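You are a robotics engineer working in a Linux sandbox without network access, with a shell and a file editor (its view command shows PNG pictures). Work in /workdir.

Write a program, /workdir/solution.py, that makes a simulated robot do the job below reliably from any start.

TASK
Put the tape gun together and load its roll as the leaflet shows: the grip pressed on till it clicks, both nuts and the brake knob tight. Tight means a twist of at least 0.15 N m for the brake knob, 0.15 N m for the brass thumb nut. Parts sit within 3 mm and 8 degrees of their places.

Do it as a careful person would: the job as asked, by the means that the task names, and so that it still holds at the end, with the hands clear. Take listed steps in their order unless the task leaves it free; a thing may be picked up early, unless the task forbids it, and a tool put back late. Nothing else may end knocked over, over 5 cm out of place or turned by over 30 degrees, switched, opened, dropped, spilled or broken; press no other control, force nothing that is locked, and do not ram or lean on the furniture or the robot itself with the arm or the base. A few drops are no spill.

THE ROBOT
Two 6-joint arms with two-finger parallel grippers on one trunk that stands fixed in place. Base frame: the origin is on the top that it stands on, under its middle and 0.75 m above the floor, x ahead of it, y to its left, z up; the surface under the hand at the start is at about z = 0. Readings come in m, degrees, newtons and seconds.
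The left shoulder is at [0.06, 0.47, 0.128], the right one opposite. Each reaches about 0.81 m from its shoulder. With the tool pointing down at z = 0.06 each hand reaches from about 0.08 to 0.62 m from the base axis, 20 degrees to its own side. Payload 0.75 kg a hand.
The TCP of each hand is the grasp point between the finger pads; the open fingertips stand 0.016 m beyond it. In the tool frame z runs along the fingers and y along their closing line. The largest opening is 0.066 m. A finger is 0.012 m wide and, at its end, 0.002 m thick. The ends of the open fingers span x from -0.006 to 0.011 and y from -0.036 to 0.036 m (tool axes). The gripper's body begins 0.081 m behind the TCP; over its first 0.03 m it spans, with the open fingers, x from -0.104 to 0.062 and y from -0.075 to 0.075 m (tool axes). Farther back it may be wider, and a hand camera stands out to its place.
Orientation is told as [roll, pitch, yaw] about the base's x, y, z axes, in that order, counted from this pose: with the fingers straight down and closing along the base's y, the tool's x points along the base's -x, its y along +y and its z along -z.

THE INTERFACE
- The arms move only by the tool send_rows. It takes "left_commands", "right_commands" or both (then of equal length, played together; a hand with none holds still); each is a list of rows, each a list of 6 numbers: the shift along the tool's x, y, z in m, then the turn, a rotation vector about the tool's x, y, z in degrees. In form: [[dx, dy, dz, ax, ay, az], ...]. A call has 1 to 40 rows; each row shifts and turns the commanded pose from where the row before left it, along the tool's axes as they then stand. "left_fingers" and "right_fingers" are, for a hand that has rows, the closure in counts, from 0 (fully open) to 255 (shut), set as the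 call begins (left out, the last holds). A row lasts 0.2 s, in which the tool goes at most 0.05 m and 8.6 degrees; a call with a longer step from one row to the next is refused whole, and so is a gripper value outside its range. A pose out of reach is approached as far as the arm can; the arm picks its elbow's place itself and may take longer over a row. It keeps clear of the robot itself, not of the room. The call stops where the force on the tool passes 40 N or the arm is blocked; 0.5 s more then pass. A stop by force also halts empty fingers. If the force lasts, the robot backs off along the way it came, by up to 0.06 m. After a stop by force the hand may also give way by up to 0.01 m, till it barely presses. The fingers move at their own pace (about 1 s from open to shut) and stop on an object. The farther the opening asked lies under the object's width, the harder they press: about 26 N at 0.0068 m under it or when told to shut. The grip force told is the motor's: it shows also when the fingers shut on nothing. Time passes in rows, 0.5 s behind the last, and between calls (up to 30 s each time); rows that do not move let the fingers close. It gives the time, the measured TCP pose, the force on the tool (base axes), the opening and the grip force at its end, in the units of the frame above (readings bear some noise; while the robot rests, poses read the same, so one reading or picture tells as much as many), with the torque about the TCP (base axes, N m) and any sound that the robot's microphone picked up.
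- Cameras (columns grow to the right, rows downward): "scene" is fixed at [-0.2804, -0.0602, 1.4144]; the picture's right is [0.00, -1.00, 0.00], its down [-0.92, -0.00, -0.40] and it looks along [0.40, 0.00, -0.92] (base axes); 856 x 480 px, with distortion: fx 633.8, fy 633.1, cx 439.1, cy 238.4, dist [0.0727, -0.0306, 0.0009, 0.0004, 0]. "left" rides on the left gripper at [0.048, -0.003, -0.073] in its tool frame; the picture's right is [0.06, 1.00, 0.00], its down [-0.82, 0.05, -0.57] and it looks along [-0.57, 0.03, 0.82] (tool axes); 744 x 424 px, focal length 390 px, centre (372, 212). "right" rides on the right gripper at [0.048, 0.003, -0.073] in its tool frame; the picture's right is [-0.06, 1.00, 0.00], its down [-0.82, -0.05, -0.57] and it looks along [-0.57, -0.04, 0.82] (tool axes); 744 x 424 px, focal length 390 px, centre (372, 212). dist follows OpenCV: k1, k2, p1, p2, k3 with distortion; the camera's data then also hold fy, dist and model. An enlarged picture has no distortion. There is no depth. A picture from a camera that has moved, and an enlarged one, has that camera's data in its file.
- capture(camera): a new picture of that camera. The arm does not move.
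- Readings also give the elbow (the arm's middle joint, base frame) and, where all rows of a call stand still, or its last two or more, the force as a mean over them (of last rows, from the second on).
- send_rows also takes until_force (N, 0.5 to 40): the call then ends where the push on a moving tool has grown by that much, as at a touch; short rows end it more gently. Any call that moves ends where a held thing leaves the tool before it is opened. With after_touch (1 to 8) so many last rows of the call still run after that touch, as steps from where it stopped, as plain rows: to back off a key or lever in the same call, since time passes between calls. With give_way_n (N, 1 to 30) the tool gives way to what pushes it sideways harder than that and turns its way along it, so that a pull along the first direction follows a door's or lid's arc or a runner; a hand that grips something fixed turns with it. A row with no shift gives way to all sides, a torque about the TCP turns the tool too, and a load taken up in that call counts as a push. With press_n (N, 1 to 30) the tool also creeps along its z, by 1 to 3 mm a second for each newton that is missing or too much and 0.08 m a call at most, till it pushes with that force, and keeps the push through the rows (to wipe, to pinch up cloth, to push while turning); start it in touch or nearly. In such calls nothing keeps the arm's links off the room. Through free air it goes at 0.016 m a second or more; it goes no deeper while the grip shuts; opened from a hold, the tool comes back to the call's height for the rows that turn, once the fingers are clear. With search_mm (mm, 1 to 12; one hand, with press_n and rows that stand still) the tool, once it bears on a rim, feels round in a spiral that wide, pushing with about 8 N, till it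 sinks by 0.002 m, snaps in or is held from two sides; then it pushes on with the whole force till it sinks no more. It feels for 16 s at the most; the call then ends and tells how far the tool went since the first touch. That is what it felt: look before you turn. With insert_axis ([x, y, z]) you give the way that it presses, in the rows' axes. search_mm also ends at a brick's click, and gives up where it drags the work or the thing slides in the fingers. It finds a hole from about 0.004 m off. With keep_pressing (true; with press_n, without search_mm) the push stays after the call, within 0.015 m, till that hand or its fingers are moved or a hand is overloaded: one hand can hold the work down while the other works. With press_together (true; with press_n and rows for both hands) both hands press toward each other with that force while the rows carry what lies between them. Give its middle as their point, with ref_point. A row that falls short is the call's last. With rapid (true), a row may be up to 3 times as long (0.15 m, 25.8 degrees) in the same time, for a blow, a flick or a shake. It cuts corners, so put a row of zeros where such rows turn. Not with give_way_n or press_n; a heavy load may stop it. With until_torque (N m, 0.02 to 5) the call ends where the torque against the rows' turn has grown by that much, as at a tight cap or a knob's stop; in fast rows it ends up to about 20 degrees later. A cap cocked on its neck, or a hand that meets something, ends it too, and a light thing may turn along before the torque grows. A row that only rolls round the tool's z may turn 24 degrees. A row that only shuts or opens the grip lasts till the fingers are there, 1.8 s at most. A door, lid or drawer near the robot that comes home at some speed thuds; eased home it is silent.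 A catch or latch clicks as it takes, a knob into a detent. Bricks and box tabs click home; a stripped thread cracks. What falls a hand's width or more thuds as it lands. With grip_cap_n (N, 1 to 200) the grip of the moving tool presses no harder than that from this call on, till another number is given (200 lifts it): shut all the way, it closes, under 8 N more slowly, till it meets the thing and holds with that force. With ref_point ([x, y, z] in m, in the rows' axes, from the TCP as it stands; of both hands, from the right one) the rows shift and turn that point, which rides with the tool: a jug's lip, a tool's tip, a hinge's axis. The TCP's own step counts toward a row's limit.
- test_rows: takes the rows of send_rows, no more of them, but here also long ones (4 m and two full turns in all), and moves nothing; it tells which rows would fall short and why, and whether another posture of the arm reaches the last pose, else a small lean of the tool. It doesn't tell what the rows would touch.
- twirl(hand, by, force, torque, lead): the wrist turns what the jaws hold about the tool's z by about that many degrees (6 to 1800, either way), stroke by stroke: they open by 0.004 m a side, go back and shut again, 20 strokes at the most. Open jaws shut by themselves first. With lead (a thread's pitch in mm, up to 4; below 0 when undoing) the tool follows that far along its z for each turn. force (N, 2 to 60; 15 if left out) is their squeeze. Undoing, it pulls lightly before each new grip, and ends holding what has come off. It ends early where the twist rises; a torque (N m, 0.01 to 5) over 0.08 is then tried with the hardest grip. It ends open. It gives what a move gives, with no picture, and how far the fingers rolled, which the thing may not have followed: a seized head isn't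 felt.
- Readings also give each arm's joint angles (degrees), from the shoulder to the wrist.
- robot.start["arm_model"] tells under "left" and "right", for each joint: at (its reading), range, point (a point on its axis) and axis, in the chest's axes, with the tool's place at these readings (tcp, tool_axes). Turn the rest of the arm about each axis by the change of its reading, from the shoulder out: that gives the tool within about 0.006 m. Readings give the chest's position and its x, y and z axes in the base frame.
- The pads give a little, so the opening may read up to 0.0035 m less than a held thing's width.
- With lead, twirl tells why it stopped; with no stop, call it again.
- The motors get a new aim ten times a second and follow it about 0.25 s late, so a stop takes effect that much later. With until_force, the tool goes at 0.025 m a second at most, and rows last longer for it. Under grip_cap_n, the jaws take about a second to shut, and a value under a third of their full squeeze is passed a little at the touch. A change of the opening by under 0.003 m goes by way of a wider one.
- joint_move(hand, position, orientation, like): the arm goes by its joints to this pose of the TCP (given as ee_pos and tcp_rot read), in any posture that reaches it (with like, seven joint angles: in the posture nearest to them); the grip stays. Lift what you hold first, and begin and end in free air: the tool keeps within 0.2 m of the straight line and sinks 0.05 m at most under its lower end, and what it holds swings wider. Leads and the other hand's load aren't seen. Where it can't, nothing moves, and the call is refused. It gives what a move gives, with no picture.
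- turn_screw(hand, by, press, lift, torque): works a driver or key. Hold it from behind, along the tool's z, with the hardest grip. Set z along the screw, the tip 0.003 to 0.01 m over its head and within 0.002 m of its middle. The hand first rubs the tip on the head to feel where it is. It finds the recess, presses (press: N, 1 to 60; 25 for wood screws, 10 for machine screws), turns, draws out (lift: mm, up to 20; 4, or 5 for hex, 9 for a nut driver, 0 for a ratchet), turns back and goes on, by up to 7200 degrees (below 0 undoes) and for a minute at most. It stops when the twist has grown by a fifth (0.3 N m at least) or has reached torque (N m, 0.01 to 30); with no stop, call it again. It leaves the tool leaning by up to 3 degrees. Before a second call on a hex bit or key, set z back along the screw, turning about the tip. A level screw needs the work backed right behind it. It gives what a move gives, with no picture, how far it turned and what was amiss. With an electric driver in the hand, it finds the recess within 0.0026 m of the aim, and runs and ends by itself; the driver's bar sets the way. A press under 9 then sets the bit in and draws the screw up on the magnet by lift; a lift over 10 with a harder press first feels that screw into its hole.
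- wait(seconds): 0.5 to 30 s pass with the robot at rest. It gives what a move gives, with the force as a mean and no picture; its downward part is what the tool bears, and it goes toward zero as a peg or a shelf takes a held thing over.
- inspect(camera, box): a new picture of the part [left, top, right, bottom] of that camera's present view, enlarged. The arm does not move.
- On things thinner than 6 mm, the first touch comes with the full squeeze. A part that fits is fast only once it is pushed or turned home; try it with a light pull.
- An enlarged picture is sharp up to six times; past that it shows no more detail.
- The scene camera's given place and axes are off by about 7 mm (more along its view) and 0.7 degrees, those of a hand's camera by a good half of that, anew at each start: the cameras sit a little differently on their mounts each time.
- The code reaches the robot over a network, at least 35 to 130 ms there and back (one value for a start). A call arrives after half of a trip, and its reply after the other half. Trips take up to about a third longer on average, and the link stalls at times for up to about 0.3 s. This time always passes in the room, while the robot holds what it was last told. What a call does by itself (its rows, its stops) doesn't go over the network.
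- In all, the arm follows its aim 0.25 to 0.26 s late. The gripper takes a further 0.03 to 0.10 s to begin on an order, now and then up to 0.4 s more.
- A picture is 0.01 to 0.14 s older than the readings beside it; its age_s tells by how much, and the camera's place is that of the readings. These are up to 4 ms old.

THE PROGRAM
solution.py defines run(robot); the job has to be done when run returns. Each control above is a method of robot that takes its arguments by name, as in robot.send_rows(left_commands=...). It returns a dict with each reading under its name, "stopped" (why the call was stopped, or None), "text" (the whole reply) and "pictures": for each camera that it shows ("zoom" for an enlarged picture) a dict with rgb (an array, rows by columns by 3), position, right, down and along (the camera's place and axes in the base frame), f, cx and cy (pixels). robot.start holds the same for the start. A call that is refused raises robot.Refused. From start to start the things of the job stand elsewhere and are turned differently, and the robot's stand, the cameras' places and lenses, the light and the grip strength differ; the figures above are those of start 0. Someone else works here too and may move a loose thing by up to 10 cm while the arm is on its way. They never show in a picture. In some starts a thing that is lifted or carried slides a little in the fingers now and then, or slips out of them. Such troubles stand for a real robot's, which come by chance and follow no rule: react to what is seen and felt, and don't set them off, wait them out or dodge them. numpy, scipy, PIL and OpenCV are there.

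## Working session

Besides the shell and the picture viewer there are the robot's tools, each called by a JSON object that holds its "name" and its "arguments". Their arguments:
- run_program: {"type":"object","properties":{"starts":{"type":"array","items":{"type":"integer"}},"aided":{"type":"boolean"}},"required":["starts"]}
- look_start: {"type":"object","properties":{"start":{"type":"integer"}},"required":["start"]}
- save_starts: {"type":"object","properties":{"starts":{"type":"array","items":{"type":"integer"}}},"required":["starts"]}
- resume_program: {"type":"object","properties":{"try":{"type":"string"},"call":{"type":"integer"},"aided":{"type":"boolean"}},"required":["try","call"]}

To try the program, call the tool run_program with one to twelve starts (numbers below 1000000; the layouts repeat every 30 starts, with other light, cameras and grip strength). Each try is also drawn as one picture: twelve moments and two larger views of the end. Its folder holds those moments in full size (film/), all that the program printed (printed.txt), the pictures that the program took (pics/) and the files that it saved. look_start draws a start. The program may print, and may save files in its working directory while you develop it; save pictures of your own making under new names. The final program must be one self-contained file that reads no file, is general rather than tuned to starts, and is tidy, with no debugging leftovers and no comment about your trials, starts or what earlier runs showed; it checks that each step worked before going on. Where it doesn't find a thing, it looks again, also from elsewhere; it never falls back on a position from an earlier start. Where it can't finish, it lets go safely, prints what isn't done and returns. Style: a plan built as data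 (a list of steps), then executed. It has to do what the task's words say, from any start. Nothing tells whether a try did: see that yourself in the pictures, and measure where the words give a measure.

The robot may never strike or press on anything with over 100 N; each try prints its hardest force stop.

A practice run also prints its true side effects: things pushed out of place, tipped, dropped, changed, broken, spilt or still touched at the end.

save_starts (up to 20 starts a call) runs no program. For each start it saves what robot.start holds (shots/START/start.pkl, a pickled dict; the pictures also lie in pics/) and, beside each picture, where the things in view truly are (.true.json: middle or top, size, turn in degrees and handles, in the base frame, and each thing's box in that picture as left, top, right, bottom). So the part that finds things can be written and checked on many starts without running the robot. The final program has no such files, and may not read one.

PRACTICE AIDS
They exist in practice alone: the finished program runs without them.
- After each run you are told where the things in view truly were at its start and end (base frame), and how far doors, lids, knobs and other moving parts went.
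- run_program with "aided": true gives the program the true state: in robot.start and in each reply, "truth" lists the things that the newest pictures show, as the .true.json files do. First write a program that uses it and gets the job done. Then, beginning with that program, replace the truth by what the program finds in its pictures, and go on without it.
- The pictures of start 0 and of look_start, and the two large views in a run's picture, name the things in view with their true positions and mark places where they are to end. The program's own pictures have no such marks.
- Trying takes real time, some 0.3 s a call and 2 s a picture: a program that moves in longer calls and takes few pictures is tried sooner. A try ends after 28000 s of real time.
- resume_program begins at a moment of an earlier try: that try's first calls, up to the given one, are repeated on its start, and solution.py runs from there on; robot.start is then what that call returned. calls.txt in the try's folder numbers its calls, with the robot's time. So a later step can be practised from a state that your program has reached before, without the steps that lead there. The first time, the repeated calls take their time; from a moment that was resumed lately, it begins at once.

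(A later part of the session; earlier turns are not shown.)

View /tmp/s.png

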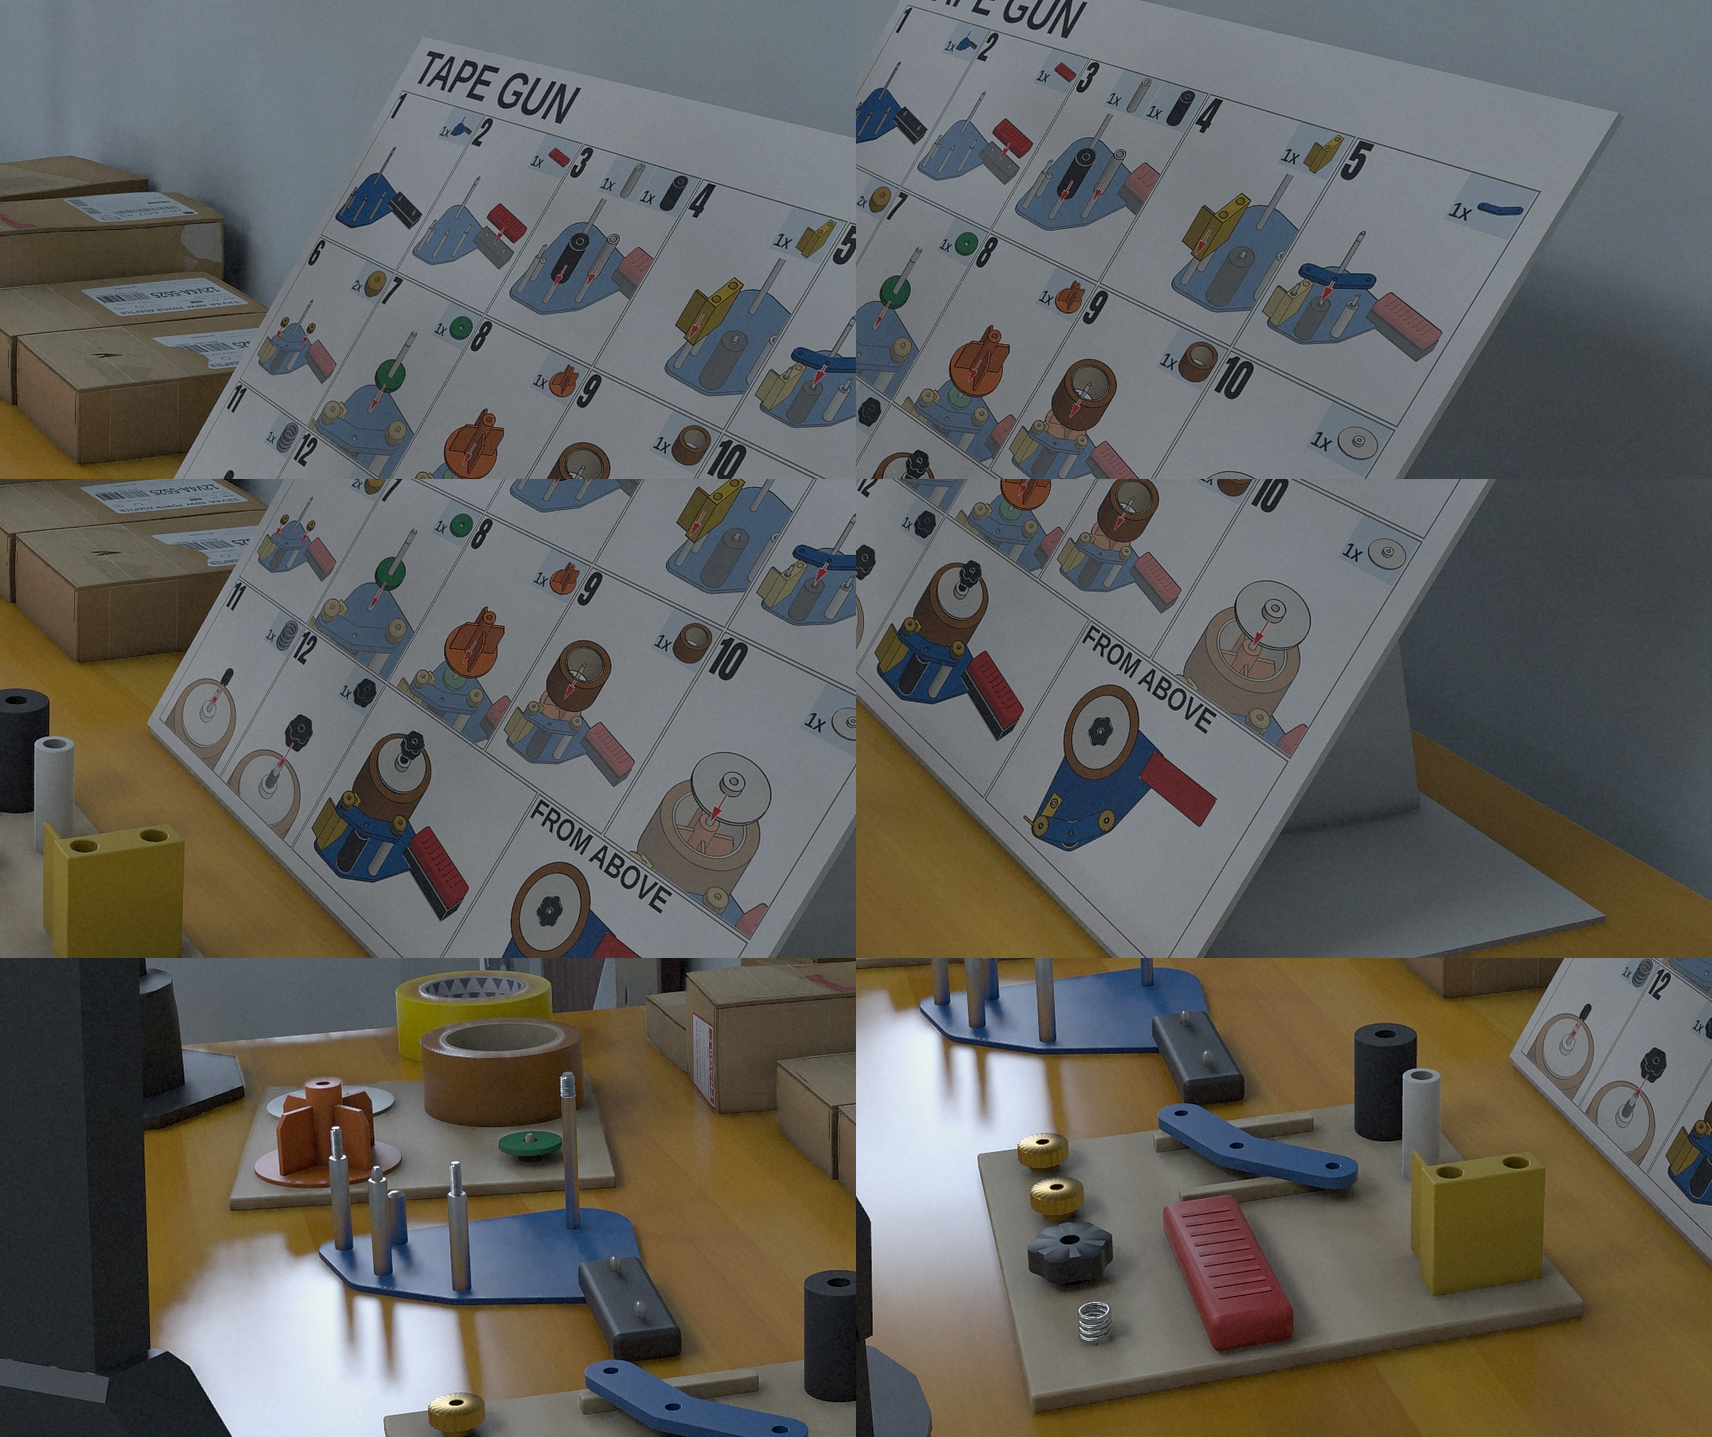

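```bash
cd /workdir; cat > solution.py <<'E'
import numpy as np, time, os, pickle
from scipy.spatial.transform import Rotation as Ro
R0=np.diag([-1.,1,-1])
def rot(r,h): return Ro.from_euler('xyz',r[h+'_tcp_rot'],degrees=True).as_matrix()@R0
def run(robot):
    print(os.getcwd(), os.listdir('.'), os.cpu_count(), [a for a in dir(robot) if not a.startswith('_')])
    t=time.time()
    r=robot.send_rows(right_commands=[[0,0,0,0,0,0]])
    print(time.time()-t, list(r.keys()), list(r['pictures'].keys())); print(r['text']); print(r.get('truth'))
    def mv(rows,**k):
        t=time.time()
        r=robot.send_rows(right_commands=rows,**k)
        print(np.round(np.sum(rows,0),4),len(rows),'->',r['time'],r['right_ee_pos'],r['right_tcp_rot'],r['right_ft_force'],r['right_joint angles'],r['stopped'],round(time.time()-t,2),list(r.get('pictures',{})))
        return r
    mv([[0,0,0.02,0,0,0]]*5)
    mv([[0,0,0,0,0,0]])
    for i in range(5): mv([[0.001,0,0,0,0,0]])
    for i in range(8): mv([[-0.001,0,0,0,0,0]])
    for i in range(5): mv([[0,0.001,0,0,0,0]])
    for i in range(8): mv([[0,-0.001,0,0,0,0]])
    for i in range(4): mv([[0,0,-0.002,0,0,0]])
    t=time.time(); r=robot.capture(camera='right'); print(time.time()-t, list(r.keys()), r['text'])
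    t=time.time(); r=robot.wait(seconds=1); print(time.time()-t, list(r.keys()), r['text'])
    r=robot.test_rows(right_commands=[[0,0.3,0,0,0,0]]); print(r)
E
```

```text
(no output)
```

{"name": "run_program", "arguments": {"starts": [4], "aided": true}}

```text
start 4: the program ran to its end; ended at 28 s after 36 calls; force stops 0; side effects: none; picture: runs/005_start4/film.png
truly, at the start (base frame, m): tape gun frame middle [0.258, 0.001, 0.048], turned -94.0 degrees; green brake washer middle [0.319, 0.195, 0.018], turned -100.0 degrees; orange roll hub middle [0.198, 0.227, 0.035], turned -100.0 degrees; brown tape roll middle [0.328, 0.321, 0.032], turned -100.0 degrees; white retaining disc middle [0.215, 0.356, 0.013], turned -100.0 degrees; brake spring middle [0.199, -0.329, 0.014], turned -93.0 degrees; black press roller middle [0.379, -0.188, 0.034], turned -93.0 degrees; white guide roller middle [0.377, -0.243, 0.034], turned -93.0 degrees; yellow tape wiper middle [0.364, -0.332, 0.034], turned -93.0 degrees; blue side bar middle [0.304, -0.204, 0.019], turned -93.0 degrees; brake knob middle [0.2, -0.276, 0.016], turned -93.0 degrees; brass thumb nut middle [0.207, -0.169, 0.015], turned -93.0 degrees; brass thumb nut middle [0.205, -0.219, 0.015], turned -93.0 degrees; red grip shell middle [0.259, -0.309, 0.016], turned -93.0 degrees; roller board middle [0.288, -0.258, 0.011], turned -93.0 degrees; reel board middle [0.268, 0.281, 0.012], turned -100.0 degrees
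truly, at the end (base frame, m): tape gun frame middle [0.258, 0.001, 0.048], turned -94.0 degrees; green brake washer middle [0.319, 0.195, 0.018], turned -100.0 degrees; orange roll hub middle [0.198, 0.227, 0.035], turned -100.0 degrees; brown tape roll middle [0.328, 0.321, 0.032], turned -100.0 degrees; white retaining disc middle [0.215, 0.356, 0.013], turned -100.0 degrees; brake spring middle [0.199, -0.329, 0.014], turned -93.0 degrees; black press roller middle [0.379, -0.188, 0.034], turned -93.0 degrees; white guide roller middle [0.377, -0.243, 0.034], turned -93.0 degrees; yellow tape wiper middle [0.364, -0.332, 0.034], turned -93.0 degrees; blue side bar middle [0.304, -0.204, 0.019], turned -93.0 degrees; brake knob middle [0.2, -0.276, 0.016], turned -93.0 degrees; brass thumb nut middle [0.207, -0.169, 0.015], turned -93.0 degrees; brass thumb nut middle [0.205, -0.219, 0.015], turned -93.0 degrees; red grip shell middle [0.259, -0.309, 0.016], turned -93.0 degrees; roller board middle [0.288, -0.258, 0.011], turned -93.0 degrees; reel board middle [0.268, 0.281, 0.012], turned -100.0 degrees
the arm would meet the other arm; short by 0.113 m and 0.0 degrees; no clear posture reaches the last pose from here)', 'truth': [{'name': 'tape gun frame', 'centre': [0.258, 0.001, 0.048], 'size': [0.222, 0.176, 0.096], 'yaw': -94.0, 'tilt': 0, 'foot_top_z': [0.0, 0.096]}, {'name': 'green brake washer', 'centre': [0.319, 0.195, 0.018], 'size': [0.04, 0.04, 0.004], 'yaw': -100.0, 'tilt': 0, 'foot_top_z': [0.016, 0.02]}, {'name': 'orange roll hub', 'centre': [0.198, 0.227, 0.035], 'size': [0.09, 0.09, 0.053], 'yaw': -100.0, 'tilt': 0, 'foot_top_z': [0.008, 0.061]}, {'name': 'brown tape roll', 'centre': [0.328, 0.321, 0.032], 'size': [0.11, 0.11, 0.048], 'yaw': -100.0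, 'tilt': 0, 'foot_top_z': [0.008, 0.056]}, {'name': 'white retaining disc', 'centre': [0.215, 0.356, 0.013], 'size': [0.086, 0.086, 0.01], 'yaw': -100.0, 'tilt': 0, 'foot_top_z': [0.008, 0.018]}, {'name': 'brake spring', 'centre': [0.199, -0.329, 0.014], 'size': [0.014, 0.014, 0.012], 'yaw': -93.0, 'tilt': 0, 'foot_top_z': [0.008, 0.02]}, {'name': 'black press roller', 'centre': [0.379, -0.188, 0.034], 'size': [0.032, 0.032, 0.052], 'yaw': -93.0, 'tilt': 0, 'foot_top_z': [0.008, 0.06]}, {'name': 'white guide roller', 'centre': [0.377, -0.243, 0.034], 'size': [0.018, 0.018, 0.052], 'yaw': -93.0, 'tilt': 0, 'foot_top_z': [0.008, 0.06]}, {'name': 'yellow tape wiper', 'centre': [0.364, -0.332, 0.034], 'size': [0.038, 0.05, 0.052], 'yaw': -93.0, 'tilt': 0, 'foot_top_z': [0.008, 0.06]}, {'name': 'blue side bar', 'centre': [0.304, -0.204, 0.019], 'size': [0.104, 0.08, 0.006], 'yaw': -93.0, 'tilt': 0, 'foot_top_z': [0.016, 0.022]}, {'name': 'brake knob', 'centre': [0.2, -0.276, 0.016], 'size': [0.034, 0.034, 0.016], 'yaw': -93.0, 'tilt': 0, 'foot_top_z': [0.008, 0.024]}, {'name': 'brass thumb nut', 'centre': [0.207, -0.169, 0.015], 'size': [0.024, 0.024, 0.013], 'yaw': -93.0, 'tilt': 0, 'foot_top_z': [0.008, 0.021]}, {'name': 'brass thumb nut', 'centre': [0.205, -0.219, 0.015], 'size': [0.024, 0.024, 0.013], 'yaw': -93.0, 'tilt': 0, 'foot_top_z': [0.008, 0.021]}, {'name': 'red grip shell', 'centre': [0.259, -0.309, 0.016], 'size': [0.105, 0.034, 0.016], 'yaw': -93.0, 'tilt': 0, 'foot_top_z': [0.008, 0.024]}, {'name': 'roller board', 'centre': [0.288, -0.258, 0.011], 'size': [0.22, 0.23, 0.022], 'yaw': -93.0, 'tilt': 0, 'foot_top_z': [0.0, 0.022]}, {'name': 'reel board', 'centre': [0.268, 0.281, 0.012], 'size': [0.24, 0.23, 0.024], 'yaw': -100.0, 'tilt': 0, 'foot_top_z': [0.0, 0.024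]}], 'pictures': {}}
```

```bash
cd /workdir; cut -c1-330 runs/005_start4/printed.txt; ls runs/005_start4/pics | wc -l; ls runs/005_start4/pics | head -20
```

```text
/workdir/runs/005_start4 ['.link', 'solution.py', 'printed.txt', 'pics'] 2 ['Refused', 'start']
0.9078323841094971 ['stopped', 'text', 'time', 'left_ee_pos', 'left_tcp_rot', 'left_ft_force', 'left_mean force', 'left_wrist_torque', 'left_gripper_width', 'left_finger_force', 'left_joint angles', 'left_elbow', 'right_ee_pos', 'right_tcp_rot', 'right_ft_force', 'right_mean force', 'right_wrist_torque', 'right_gripper_width', '
time: 0.8
left_ee_pos: [0.3335, 0.1196, 0.2462]
left_tcp_rot: [0.6, 0.6, -0.1]
left_ft_force: [-0.7, 1.6, -1.9]
left_mean force: [-0.59, 1.11, -0.99]
left_wrist_torque: [-0.09, -0.03, -0.07]
left_gripper_width: 0.0659
left_finger_force: 0.1
left_joint angles: [52.0, 18.6, 0.0, 61.4, 0.1, 100.9, 51.8]
left_elbow: [0.1539, 0.3501, 0.393]
right_ee_pos: [0.3082, -0.1759, 0.248]
right_tcp_rot: [-0.4, 0.3, 0.1]
right_ft_force: [-0.6, -0.8, -0.5]
right_mean force: [-0.2, -0.63, -0.54]
right_wrist_torque: [0.03, 0.03, -0.02]
right_gripper_width: 0.0659
right_finger_force: 0.0
right_joint angles: [49.8, 5.5, 0.0, 79.4, 0.0, 95.7, 49.7]
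right_elbow: [0.1173, -0.4029, 0.4209]
right joints allow a turn about the tool's z of: [120.0, -220.0]
chest position: [0.0001, 0.0, 0.1279]
chest axes: [[1.0, 0.0, 0.0], [0.0, 1.0, 0.0], [0.0, 0.0, 1.0]]
[{'name': 'tape gun frame', 'centre': [0.258, 0.001, 0.048], 'size': [0.222, 0.176, 0.096], 'yaw': -94.0, 'tilt': 0, 'foot_top_z': [0.0, 0.096]}, {'name': 'green brake washer', 'centre': [0.319, 0.195, 0.018], 'size': [0.04, 0.04, 0.004], 'yaw': -100.0, 'tilt': 0, 'foot_top_z': [0.016, 0.02]}, {'name': 'orange roll hub', 'centre
[0.  0.  0.1 0.  0.  0. ] 5 -> 2.4 [0.3081, -0.1761, 0.1554] [0.2, -0.3, 0.1] [-0.1, 0.8, 1.6] [49.8, 6.0, 0.0, 96.5, 0.0, 77.2, 49.7] None 1.74 []
[0 0 0 0 0 0] 1 -> 3.1 [0.308, -0.176, 0.1549] [0.2, -0.3, 0.1] [0.5, -0.9, 1.3] [49.8, 6.0, 0.0, 96.6, 0.0, 77.1, 49.7] None 0.87 []
[0.001 0.    0.    0.    0.    0.   ] 1 -> 3.9 [0.3074, -0.1768, 0.153] [0.1, -0.2, 0.1] [0.1, 1.0, 2.3] [49.9, 6.0, 0.0, 96.9, 0.0, 76.9, 49.8] None 0.99 []
[0.001 0.    0.    0.    0.    0.   ] 1 -> 4.7 [0.3071, -0.1767, 0.1528] [0.1, -0.2, 0.0] [0.8, -0.5, 1.7] [49.9, 6.0, 0.0, 97.0, 0.0, 76.9, 49.8] None 0.79 []
[0.001 0.    0.    0.    0.    0.   ] 1 -> 5.5 [0.3057, -0.1767, 0.1516] [-0.1, 0.0, 0.1] [0.8, 1.3, 1.3] [50.1, 6.0, 0.0, 97.2, 0.0, 76.8, 50.0] None 0.78 []
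[0.001 0.    0.    0.    0.    0.   ] 1 -> 6.3 [0.3046, -0.1761, 0.1511] [-0.1, 0.0, 0.0] [0.8, 1.5, 1.0] [50.2, 6.1, 0.0, 97.3, 0.0, 76.8, 50.2] None 1.88 []
[0.001 0.    0.    0.    0.    0.   ] 1 -> 7.1 [0.3043, -0.1764, 0.1506] [-0.2, 0.0, 0.1] [1.5, 0.4, 1.9] [50.3, 6.1, 0.0, 97.4, 0.0, 76.8, 50.2] None 0.72 []
[-0.001  0.     0.     0.     0.     0.   ] 1 -> 7.8 [0.3043, -0.1767, 0.1503] [-0.2, 0.1, 0.1] [0.0, -0.5, 1.4] [50.3, 6.1, 0.0, 97.4, -0.1, 76.8, 50.2] None 0.72 []
[-0.001  0.     0.     0.     0.     0.   ] 1 -> 8.6 [0.3043, -0.1767, 0.1502] [-0.2, 0.1, 0.1] [-0.9, -0.5, 0.0] [50.3, 6.1, 0.0, 97.4, -0.1, 76.8, 50.2] None 0.74 []
[-0.001  0.     0.     0.     0.     0.   ] 1 -> 9.4 [0.3043, -0.1767, 0.1502] [-0.2, 0.1, 0.1] [-1.8, -1.1, -0.7] [50.3, 6.1, 0.0, 97.4, -0.1, 76.8, 50.2] None 0.89 []
[-0.001  0.     0.     0.     0.     0.   ] 1 -> 10.2 [0.305, -0.1768, 0.1505] [-0.2, 0.1, 0.1] [-1.2, -1.9, 0.6] [50.2, 6.1, 0.0, 97.4, -0.1, 76.8, 50.0] None 0.7 []
[-0.001  0.     0.     0.     0.     0.   ] 1 -> 11.0 [0.3054, -0.1773, 0.1505] [-0.2, 0.0, 0.1] [-1.8, -1.7, -0.7] [50.1, 6.1, 0.0, 97.4, -0.1, 76.8, 49.9] None 0.69 []
[-0.001  0.     0.     0.     0.     0.   ] 1 -> 11.8 [0.3069, -0.1769, 0.1513] [-0.1, -0.1, 0.1] [-2.1, -3.1, 0.3] [50.0, 6.1, 0.0, 97.2, -0.1, 76.8, 49.8] None 1.64 []
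[-0.001  0.     0.     0.     0.     0.   ] 1 -> 12.5 [0.3075, -0.1773, 0.1512] [-0.1, -0.1, 0.1] [-2.2, -2.7, -1.7] [49.8, 6.2, 0.0, 97.1, -0.1, 76.8, 49.7] None 0.78 []
[-0.001  0.     0.     0.     0.     0.   ] 1 -> 13.3 [0.3084, -0.1768, 0.1511] [-0.1, -0.1, 0.1] [-2.8, -2.3, -1.6] [49.7, 6.4, 0.0, 96.9, -0.1, 76.8, 49.6] None 0.76 []
[0.    0.001 0.    0.    0.    0.   ] 1 -> 14.1 [0.3089, -0.1764, 0.1508] [-0.1, -0.1, 0.1] [-2.6, -1.5, -0.8] [49.7, 6.5, 0.0, 96.8, -0.1, 76.8, 49.6] None 0.68 []
[0.    0.001 0.    0.    0.    0.   ] 1 -> 14.9 [0.309, -0.1764, 0.1505] [-0.1, 0.0, 0.1] [-2.1, -2.5, -1.6] [49.7, 6.6, 0.0, 96.7, -0.1, 76.8, 49.6] None 0.72 []
[0.    0.001 0.    0.    0.    0.   ] 1 -> 15.7 [0.31, -0.1755, 0.151] [-0.1, -0.1, 0.1] [-2.3, -2.6, -1.3] [49.7, 6.8, 0.0, 96.4, -0.1, 76.9, 49.6] None 0.73 []
[0.    0.001 0.    0.    0.    0.   ] 1 -> 16.5 [0.3103, -0.1744, 0.1505] [-0.1, 0.0, 0.1] [-2.2, -2.2, -1.1] [49.8, 7.0, 0.0, 96.2, -0.1, 76.9, 49.7] None 0.78 []
[0.    0.001 0.    0.    0.    0.   ] 1 -> 17.2 [0.3108, -0.1739, 0.1511] [-0.1, -0.1, 0.1] [-0.8, -1.9, -0.7] [49.8, 7.1, 0.0, 95.9, -0.1, 77.0, 49.7] None 1.65 []
[ 0.    -0.001  0.     0.     0.     0.   ] 1 -> 18.0 [0.3109, -0.1738, 0.1512] [-0.1, -0.1, 0.1] [-1.4, -1.0, 0.4] [49.8, 7.1, 0.0, 95.9, -0.1, 77.0, 49.7] None 0.78 []
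[ 0.    -0.001  0.     0.     0.     0.   ] 1 -> 18.8 [0.3109, -0.1737, 0.1511] [-0.1, -0.1, 0.1] [-0.1, 0.1, 0.4] [49.8, 7.1, 0.0, 95.9, -0.1, 77.0, 49.7] None 0.72 []
[ 0.    -0.001  0.     0.     0.     0.   ] 1 -> 19.6 [0.3108, -0.1738, 0.151] [-0.1, -0.1, 0.1] [1.2, 1.2, 1.4] [49.8, 7.1, 0.0, 95.9, -0.1, 77.0, 49.7] None 0.71 []
[ 0.    -0.001  0.     0.     0.     0.   ] 1 -> 20.4 [0.3103, -0.1741, 0.1501] [-0.2, 0.0, 0.1] [0.6, 0.2, 0.7] [49.8, 7.1, 0.0, 96.1, -0.1, 77.0, 49.7] None 0.75 []
[ 0.    -0.001  0.     0.     0.     0.   ] 1 -> 21.1 [0.31, -0.1749, 0.1491] [-0.4, 0.2, 0.1] [0.9, 1.9, 1.3] [49.8, 7.1, 0.0, 96.2, -0.1, 77.0, 49.7] None 0.77 []
[ 0.    -0.001  0.     0.     0.     0.   ] 1 -> 21.9 [0.3103, -0.1759, 0.1485] [-0.5, 0.2, 0.1] [0.7, 1.0, 0.7] [49.7, 7.1, 0.0, 96.4, -0.1, 77.0, 49.5] None 0.77 []
[ 0.    -0.001  0.     0.     0.     0.   ] 1 -> 22.7 [0.3106, -0.1768, 0.1482] [-0.5, 0.3, 0.1] [1.5, 2.6, 0.4] [49.5, 7.1, 0.0, 96.5, -0.1, 77.0, 49.4] None 1.6 []
[ 0.    -0.001  0.     0.     0.     0.   ] 1 -> 23.5 [0.3102, -0.1776, 0.1468] [-0.7, 0.4, 0.1] [1.5, 2.2, 0.7] [49.5, 7.1, 0.0, 96.7, -0.1, 77.0, 49.4] None 0.75 []
[ 0.     0.    -0.002  0.     0.     0.   ] 1 -> 24.3 [0.3105, -0.178, 0.1468] [-0.7, 0.4, 0.1] [-0.3, 1.6, -0.2] [49.4, 7.1, 0.0, 96.7, -0.1, 77.0, 49.3] None 0.85 []
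[ 0.     0.    -0.002  0.     0.     0.   ] 1 -> 25.1 [0.3098, -0.1788, 0.1469] [-0.9, 0.6, 0.1] [-0.2, 0.5, -1.8] [49.4, 7.1, 0.0, 96.7, -0.1, 77.3, 49.3] None 0.8 []
[ 0.     0.    -0.002  0.     0.     0.   ] 1 -> 25.9 [0.3089, -0.18, 0.1471] [-1.2, 0.8, 0.1] [-0.6, -0.7, -0.4] [49.4, 7.1, 0.0, 96.7, -0.1, 77.7, 49.3] None 0.73 []
[ 0.     0.    -0.002  0.     0.     0.   ] 1 -> 26.6 [0.3096, -0.1794, 0.1491] [-1.1, 0.8, 0.1] [-0.7, -1.3, -1.6] [49.4, 7.1, 0.0, 96.3, -0.1, 78.0, 49.3] None 0.77 []
1.3825738430023193 ['stopped', 'text', 'taken', 'truth', 'pictures'] taken
1.4513866901397705 ['stopped', 'text', 'time', 'left_ee_pos', 'left_tcp_rot', 'left_ft_force', 'left_mean force', 'left_wrist_torque', 'left_gripper_width', 'left_finger_force', 'left_joint angles', 'left_elbow', 'right_ee_pos', 'right_tcp_rot', 'right_ft_force', 'right_mean force', 'right_wrist_torque', 'right_gripper_width', '
left_ee_pos: [0.3331, 0.119, 0.2469]
left_tcp_rot: [0.6, 0.5, -0.2]
left_ft_force: [-0.4, 1.2, -0.8]
left_mean force: [-0.14, 0.44, -0.04]
left_wrist_torque: [-0.02, 0.03, 0.01]
left_gripper_width: 0.0659
left_finger_force: 0.0
left_joint angles: [52.1, 18.6, 0.0, 61.1, 0.1, 101.1, 51.9]
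left_elbow: [0.1539, 0.3501, 0.393]
right_ee_pos: [0.3097, -0.1793, 0.1495]
right_tcp_rot: [-1.1, 0.8, 0.1]
right_ft_force: [0.2, 0.7, -2.0]
right_mean force: [-0.24, 0.0, -1.5]
right_wrist_torque: [0.11, -0.06, -0.03]
right_gripper_width: 0.0659
right_finger_force: 0.0
right_joint angles: [49.4, 7.0, 0.0, 96.3, -0.1, 78.1, 49.3]
right_elbow: [0.1221, -0.397, 0.4179]
chest position: [0.0001, 0.0, 0.1279]
chest axes: [[1.0, 0.0, 0.0], [0.0, 1.0, 0.0], [0.0, 0.0, 1.0]]
{'stopped': None, 'text': 'right hand would fall short: row 1 (row 1: the arm would meet the other arm; short by 0.113 m and 0.0 degrees; no clear posture reaches the last pose from here)', 'right hand would fall short': 'row 1 (row 1: the arm would meet the other arm; short by 0.113 m and 0.0 degrees; no clear posture reaches t
8
000_left.json
000_left.png
000_right.json
000_right.png
000_scene.json
000_scene.png
038_right.json
038_right.png
```

```bash
mkdir -p /workdir/dev; cd /workdir; cat > dev/exbase.py <<'E'
import numpy as np, time, os, pickle
from scipy.spatial.transform import Rotation as Ro
R0=np.diag([-1.,1,-1])
def rpy(r,p,y): return Ro.from_euler('xyz',[r,p,y],degrees=True).as_matrix()@R0
def pose(r,h): return np.array(r[h+'_ee_pos']), rpy(*r[h+'_tcp_rot'])
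LOG=[]
class Rig:
    def __init__(s,robot):
        s.robot=robot; s.r=robot.start
        s.cmd={h:pose(s.r,h) for h in ('left','right')}
    def rows(s,h,p,R,v=0.035,w=7):
        p0,Ra=s.cmd[h]; rv=Ro.from_matrix(Ra.T@R).as_rotvec()
        n=int(max(1,np.ceil(np.linalg.norm(p-p0)/v),np.ceil(np.degrees(np.linalg.norm(rv))/w)))
        out=[]
        for i in range(n):
            Ri=Ra@Ro.from_rotvec(rv*i/n).as_matrix()
            out.append([float(x) for x in np.r_[Ri.T@(p-p0)/n,np.degrees(rv/n)]])
        s.cmd[h]=(np.array(p,float),R)
        return out
    def send(s,h,rows,**k):
        for i in range(0,len(rows),40):
            s.r=s.robot.send_rows(**{h+'_commands':rows[i:i+40]},**k)
        if s.r['stopped']: print('stopped',s.r['stopped'])
        return s.r
    def go(s,h,p,R,**k):
        r=s.send(h,s.rows(h,np.array(p,float),R)+[[0]*6]*2,**k)
        print(h,np.round(p,3),'->',r[h+'_ee_pos'],r[h+'_tcp_rot'],r[h+'_joint angles'])
        return r
    def shot(s,cam,tag,box=None):
        r=s.robot.capture(camera=cam) if box is None else s.robot.inspect(camera=cam,box=box)
        pic=list(r['pictures'].values())[0]
        LOG.append(dict(tag=tag,cam=cam,pic=pic,read={k:v for k,v in s.r.items() if k not in('pictures','text','truth')},cmd=dict(s.cmd),truth=r.get('truth')))
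    def look(s,h,target,dist,pitch,yaw,roll=0):
        R=rpy(roll,pitch,yaw)
        c=np.array(target)-dist*(R@np.array([-.57,0,.82]))
        return s.go(h,c-R@np.array([.048,0,-.073]),R)
    def save(s): pickle.dump(LOG,open('log.pkl','wb'))
E
cat dev/exbase.py - > solution.py <<'E'
def run(robot):
    g=Rig(robot)
    T={t['name']:t for t in robot.start['truth']}
    F=np.array(T['tape gun frame']['centre']); F[2]=0.02
    g.go('left',[0.25,0.33,0.25],rpy(0,0,0))
    g.look('right',[0.52,-0.33,0.12],0.36,-17,0); g.shot('right','leaflet')
    for b in [(170,40,450,200),(330,40,610,200),(170,150,450,310),(330,150,610,310),(170,250,450,410),(330,250,610,410)]: g.shot('right','leaflet',list(b))
    for d,p,y in [(0.30,30,0),(0.26,30,90),(0.27,10,45),(0.25,0,0),(0.25,0,90),(0.25,0,135),(0.25,10,170)]:
        g.look('right',F,d,p,y); g.shot('right','frame')
    g.look('right',F,0.25,0,60)
    B=np.array([0.288,-0.258,0.02])
    for d,p,y in [(0.30,30,90),(0.27,0,90),(0.27,10,45),(0.30,30,0),(0.27,0,0)]:
        g.look('right',B,d,p,y); g.shot('right','board')
    g.go('right',[0.25,-0.33,0.25],rpy(0,0,0))
    for d,p,y in [(0.30,30,0),(0.26,30,-90),(0.27,10,-45),(0.25,0,0),(0.25,0,-90),(0.25,0,-135),(0.25,10,-170)]:
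        g.look('left',F,d,p,y); g.shot('left','frame')
    g.look('left',F,0.25,0,-60)
    B=np.array([0.268,0.281,0.02])
    for d,p,y in [(0.30,30,-90),(0.27,0,-90),(0.27,10,-45),(0.30,30,0),(0.27,0,0)]:
        g.look('left',B,d,p,y); g.shot('left','reel')
    g.save()
E
```

```text
(no output)
```

{"name": "run_program", "arguments": {"starts": [4], "aided": true}}

```text
start 4: the program ran to its end; ended at 71 s after 60 calls; force stops 0; side effects: none; picture: runs/006_start4/film.png
truly, at the start (base frame, m): tape gun frame middle [0.258, 0.001, 0.048], turned -94.0 degrees; green brake washer middle [0.319, 0.195, 0.018], turned -100.0 degrees; orange roll hub middle [0.198, 0.227, 0.035], turned -100.0 degrees; brown tape roll middle [0.328, 0.321, 0.032], turned -100.0 degrees; white retaining disc middle [0.215, 0.356, 0.013], turned -100.0 degrees; brake spring middle [0.199, -0.329, 0.014], turned -93.0 degrees; black press roller middle [0.379, -0.188, 0.034], turned -93.0 degrees; white guide roller middle [0.377, -0.243, 0.034], turned -93.0 degrees; yellow tape wiper middle [0.364, -0.332, 0.034], turned -93.0 degrees; blue side bar middle [0.304, -0.204, 0.019], turned -93.0 degrees; brake knob middle [0.2, -0.276, 0.016], turned -93.0 degrees; brass thumb nut middle [0.207, -0.169, 0.015], turned -93.0 degrees; brass thumb nut middle [0.205, -0.219, 0.015], turned -93.0 degrees; red grip shell middle [0.259, -0.309, 0.016], turned -93.0 degrees; roller board middle [0.288, -0.258, 0.011], turned -93.0 degrees; reel board middle [0.268, 0.281, 0.012], turned -100.0 degrees
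truly, at the end (base frame, m): tape gun frame middle [0.258, 0.001, 0.048], turned -94.0 degrees; green brake washer middle [0.319, 0.195, 0.018], turned -100.0 degrees; orange roll hub middle [0.198, 0.227, 0.035], turned -100.0 degrees; brown tape roll middle [0.328, 0.321, 0.032], turned -100.0 degrees; white retaining disc middle [0.215, 0.356, 0.013], turned -100.0 degrees; brake spring middle [0.199, -0.329, 0.014], turned -93.0 degrees; black press roller middle [0.379, -0.188, 0.034], turned -93.0 degrees; white guide roller middle [0.377, -0.243, 0.034], turned -93.0 degrees; yellow tape wiper middle [0.364, -0.332, 0.034], turned -93.0 degrees; blue side bar middle [0.304, -0.204, 0.019], turned -93.0 degrees; brake knob middle [0.2, -0.276, 0.016], turned -93.0 degrees; brass thumb nut middle [0.207, -0.169, 0.015], turned -93.0 degrees; brass thumb nut middle [0.205, -0.219, 0.015], turned -93.0 degrees; red grip shell middle [0.259, -0.309, 0.016], turned -93.0 degrees; reel board middle [0.268, 0.281, 0.012], turned -100.0 degrees; roller board middle [0.288, -0.258, 0.011], turned -93.0 degrees
truly, parts that move: flat adapter box lid turns from 0 (shut) to 170 (open) degrees: -0 at the start, -0 to -0 on the way, -0 at the end; gashed adapter box lid turns from 0 (shut) to 170 (open) degrees: -0 at the start, -0 to -0 on the way, -0 at the end
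 -3.3, 74.8] [60.8, 6.7, 0.0, 89.7, 4.5, 81.5, -14.8]
right [ 0.327 -0.011  0.166] -> [0.2891, -0.0921, 0.2114] [0.2, 3.7, 110.0] [60.0, 18.3, 0.0, 68.4, -2.8, 95.7, -50.3]
right [ 0.211 -0.081  0.152] -> [0.1729, -0.022, 0.1939] [4.0, 2.7, 0.1] [74.3, 18.4, 0.0, 71.8, 3.7, 86.7, 74.1]
right [ 0.288 -0.278  0.231] -> [0.0452, -0.1936, 0.2706] [5.7, 29.1, 32.4] [76.0, -7.3, 0.0, 95.2, 25.4, 108.3, 49.7]
right [ 0.288 -0.364  0.168] -> [-0.0337, -0.233, 0.208] [4.9, -1.1, 30.0] [111.9, -22.9, 0.0, 116.9, -0.4, 81.0, 81.9]
right [ 0.232 -0.314  0.185] -> [-0.0175, -0.1666, 0.233] [4.9, 12.7, -13.4] [97.9, -15.1, 0.0, 106.3, 10.2, 79.6, 110.8]
right [ 0.268 -0.258  0.231] -> [0.0496, -0.1692, 0.2738] [1.1, 34.9, -58.7] [77.2, -29.0, 0.0, 115.5, 24.5, 68.0, 132.1]
right [ 0.182 -0.258  0.168] -> [0.0049, -0.0932, 0.2231] [1.2, 5.9, -59.7] [97.7, 0.1, 0.0, 91.1, 1.2, 82.8, 157.4]
right [ 0.25 -0.33  0.25] -> [-0.0212, -0.1892, 0.2927] [1.2, 5.2, -59.7] [106.0, -15.1, 0.0, 93.9, 0.2, 95.8, 165.8]
left [0.238 0.001 0.231] -> [0.2389, 0.0109, 0.2337] [-0.3, 28.7, 0.2] [59.0, 45.7, 0.0, 21.9, 30.0, 123.8, 73.7]
left [0.258 0.018 0.192] -> [0.2401, 0.005, 0.2326] [-1.9, 28.2, -1.2] [59.2, 48.5, 0.0, 16.5, 30.8, 125.0, 74.1]
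left [0.202 0.057 0.185] -> [0.1983, -0.0459, 0.2138] [0.2, 8.8, 43.8] [72.0, 38.3, 0.0, 35.2, 8.3, 102.6, 117.8]
left [0.164 0.001 0.152] -> [0.2151, -0.0575, 0.2138] [-0.4, 6.4, 59.7] [72.0, 47.4, 0.0, 18.0, 4.8, 110.0, 133.5]
left [0.258 0.095 0.152] -> [0.1813, 0.0676, 0.1928] [-5.4, 0.7, -29.9] [71.1, 9.9, 0.0, 84.2, 4.6, 82.8, 40.7]
left [0.325 0.068 0.152] -> [0.2399, 0.1111, 0.1871] [-4.8, -3.7, -74.8] [60.6, 6.8, 0.0, 89.5, 5.6, 81.3, -15.1]
left [0.327 0.013 0.166] -> [0.2855, 0.0909, 0.2091] [-1.1, 3.4, -110.1] [60.1, 18.6, 0.0, 68.5, -2.0, 96.0, -50.2]
left [0.211 0.083 0.152] -> [0.1705, 0.0209, 0.1965] [-4.5, 3.3, -0.3] [74.3, 18.3, 0.0, 71.6, 4.5, 86.8, 74.0]
left [0.268 0.301 0.231] -> [0.0144, 0.1865, 0.2739] [-6.4, 29.2, -32.8] [81.4, -7.3, 0.0, 94.6, 27.1, 106.1, 54.8]
left [0.268 0.387 0.168] -> [-0.0663, 0.2252, 0.2127] [-5.7, -0.9, -30.2] [117.7, -19.4, 0.0, 113.1, -0.6, 80.6, 87.5]
left [0.212 0.337 0.185] -> [-0.0479, 0.1585, 0.2369] [-5.0, 13.6, 13.4] [103.2, -12.9, 0.0, 103.5, 10.0, 78.7, 116.1]
left [0.248 0.281 0.231] -> [0.019, 0.1615, 0.2785] [-0.8, 35.8, 58.9] [85.3, -28.6, 0.0, 114.6, 21.5, 64.8, 140.2]
left [0.162 0.281 0.168] -> [-0.0262, 0.0856, 0.2278] [-0.8, 6.1, 60.0] [102.1, 2.5, 0.0, 87.2, 1.2, 84.1, 162.0]
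```

```bash
cd /workdir; head -12 runs/006_start4/printed.txt; cat > dev/sheet.py <<'E'
import numpy as np, pickle, cv2, sys
def sheet(ims,cols,out='/tmp/s.png',gamma=0.7,scale=1.0,labels=None):
    ims=[cv2.resize(np.ascontiguousarray(i),None,fx=scale,fy=scale,interpolation=cv2.INTER_AREA if scale<1 else cv2.INTER_CUBIC) if scale!=1 else i for i in ims]
    h=max(i.shape[0] for i in ims); w=max(i.shape[1] for i in ims)
    rows=-(-len(ims)//cols); S=np.zeros((rows*h,cols*w,3),'uint8')
    for k,i in enumerate(ims):
        j=(255*(i/255.)**gamma).astype('uint8')
        if labels is not None: cv2.putText(j,str(labels[k]),(4,16),0,0.55,(255,0,255),2)
        S[k//cols*h:k//cols*h+i.shape[0],k%cols*w:k%cols*w+i.shape[1]]=j
    cv2.imwrite(out,S[...,::-1])
E
cat > /tmp/m.py <<'E'
import sys; sys.path.insert(0,'dev')
from sheet import *
L=pickle.load(open('runs/006_start4/log.pkl','rb'))
sheet([l['pic']['rgb'] for l in L[1:7]],2,'/tmp/s.png')
ids=[7,8,10,12,13,19,22,24]
sheet([L[i]['pic']['rgb'] for i in ids],2,'/tmp/s2.png',labels=ids)
E
python3 /tmp/m.py
```

```text
left [0.25 0.33 0.25] -> [0.2526, 0.3278, 0.2496] [-0.3, -0.1, 0.0] [36.3, -22.6, 0.0, 108.5, 0.2, 94.0, 36.3]
right [ 0.305 -0.33   0.287] -> [0.3053, -0.3286, 0.2851] [0.0, -16.5, 0.1] [36.9, -22.6, 0.0, 103.2, -9.8, 86.1, 36.3]
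right [0.238 0.001 0.231] -> [0.2417, -0.0109, 0.2338] [0.2, 28.2, -0.2] [58.9, 47.1, 0.0, 19.0, 29.9, 125.2, 74.2]
right [ 0.258 -0.016  0.192] -> [0.2416, -0.0114, 0.2308] [0.1, 28.3, 0.7] [59.0, 47.4, 0.0, 19.2, 29.7, 125.3, 73.1]
right [ 0.202 -0.055  0.185] -> [0.2013, 0.0447, 0.2113] [-0.1, 8.3, -43.8] [71.8, 38.1, 0.0, 36.2, 7.8, 102.1, 117.5]
right [0.164 0.001 0.152] -> [0.2186, 0.0574, 0.2128] [0.7, 5.9, -59.3] [71.8, 48.5, 0.0, 16.0, 4.3, 111.0, 132.8]
right [ 0.258 -0.093  0.152] -> [0.184, -0.0698, 0.192] [4.8, 0.2, 29.9] [71.0, 9.7, 0.0, 84.7, 3.9, 82.7, 40.7]
right [ 0.325 -0.066  0.152] -> [0.2418, -0.1134, 0.1869] [3.8, -3.3, 74.8] [60.8, 6.7, 0.0, 89.7, 4.5, 81.5, -14.8]
right [ 0.327 -0.011  0.166] -> [0.2891, -0.0921, 0.2114] [0.2, 3.7, 110.0] [60.0, 18.3, 0.0, 68.4, -2.8, 95.7, -50.3]
right [ 0.211 -0.081  0.152] -> [0.1729, -0.022, 0.1939] [4.0, 2.7, 0.1] [74.3, 18.4, 0.0, 71.8, 3.7, 86.7, 74.1]
right [ 0.288 -0.278  0.231] -> [0.0452, -0.1936, 0.2706] [5.7, 29.1, 32.4] [76.0, -7.3, 0.0, 95.2, 25.4, 108.3, 49.7]
right [ 0.288 -0.364  0.168] -> [-0.0337, -0.233, 0.208] [4.9, -1.1, 30.0] [111.9, -22.9, 0.0, 116.9, -0.4, 81.0, 81.9]
```

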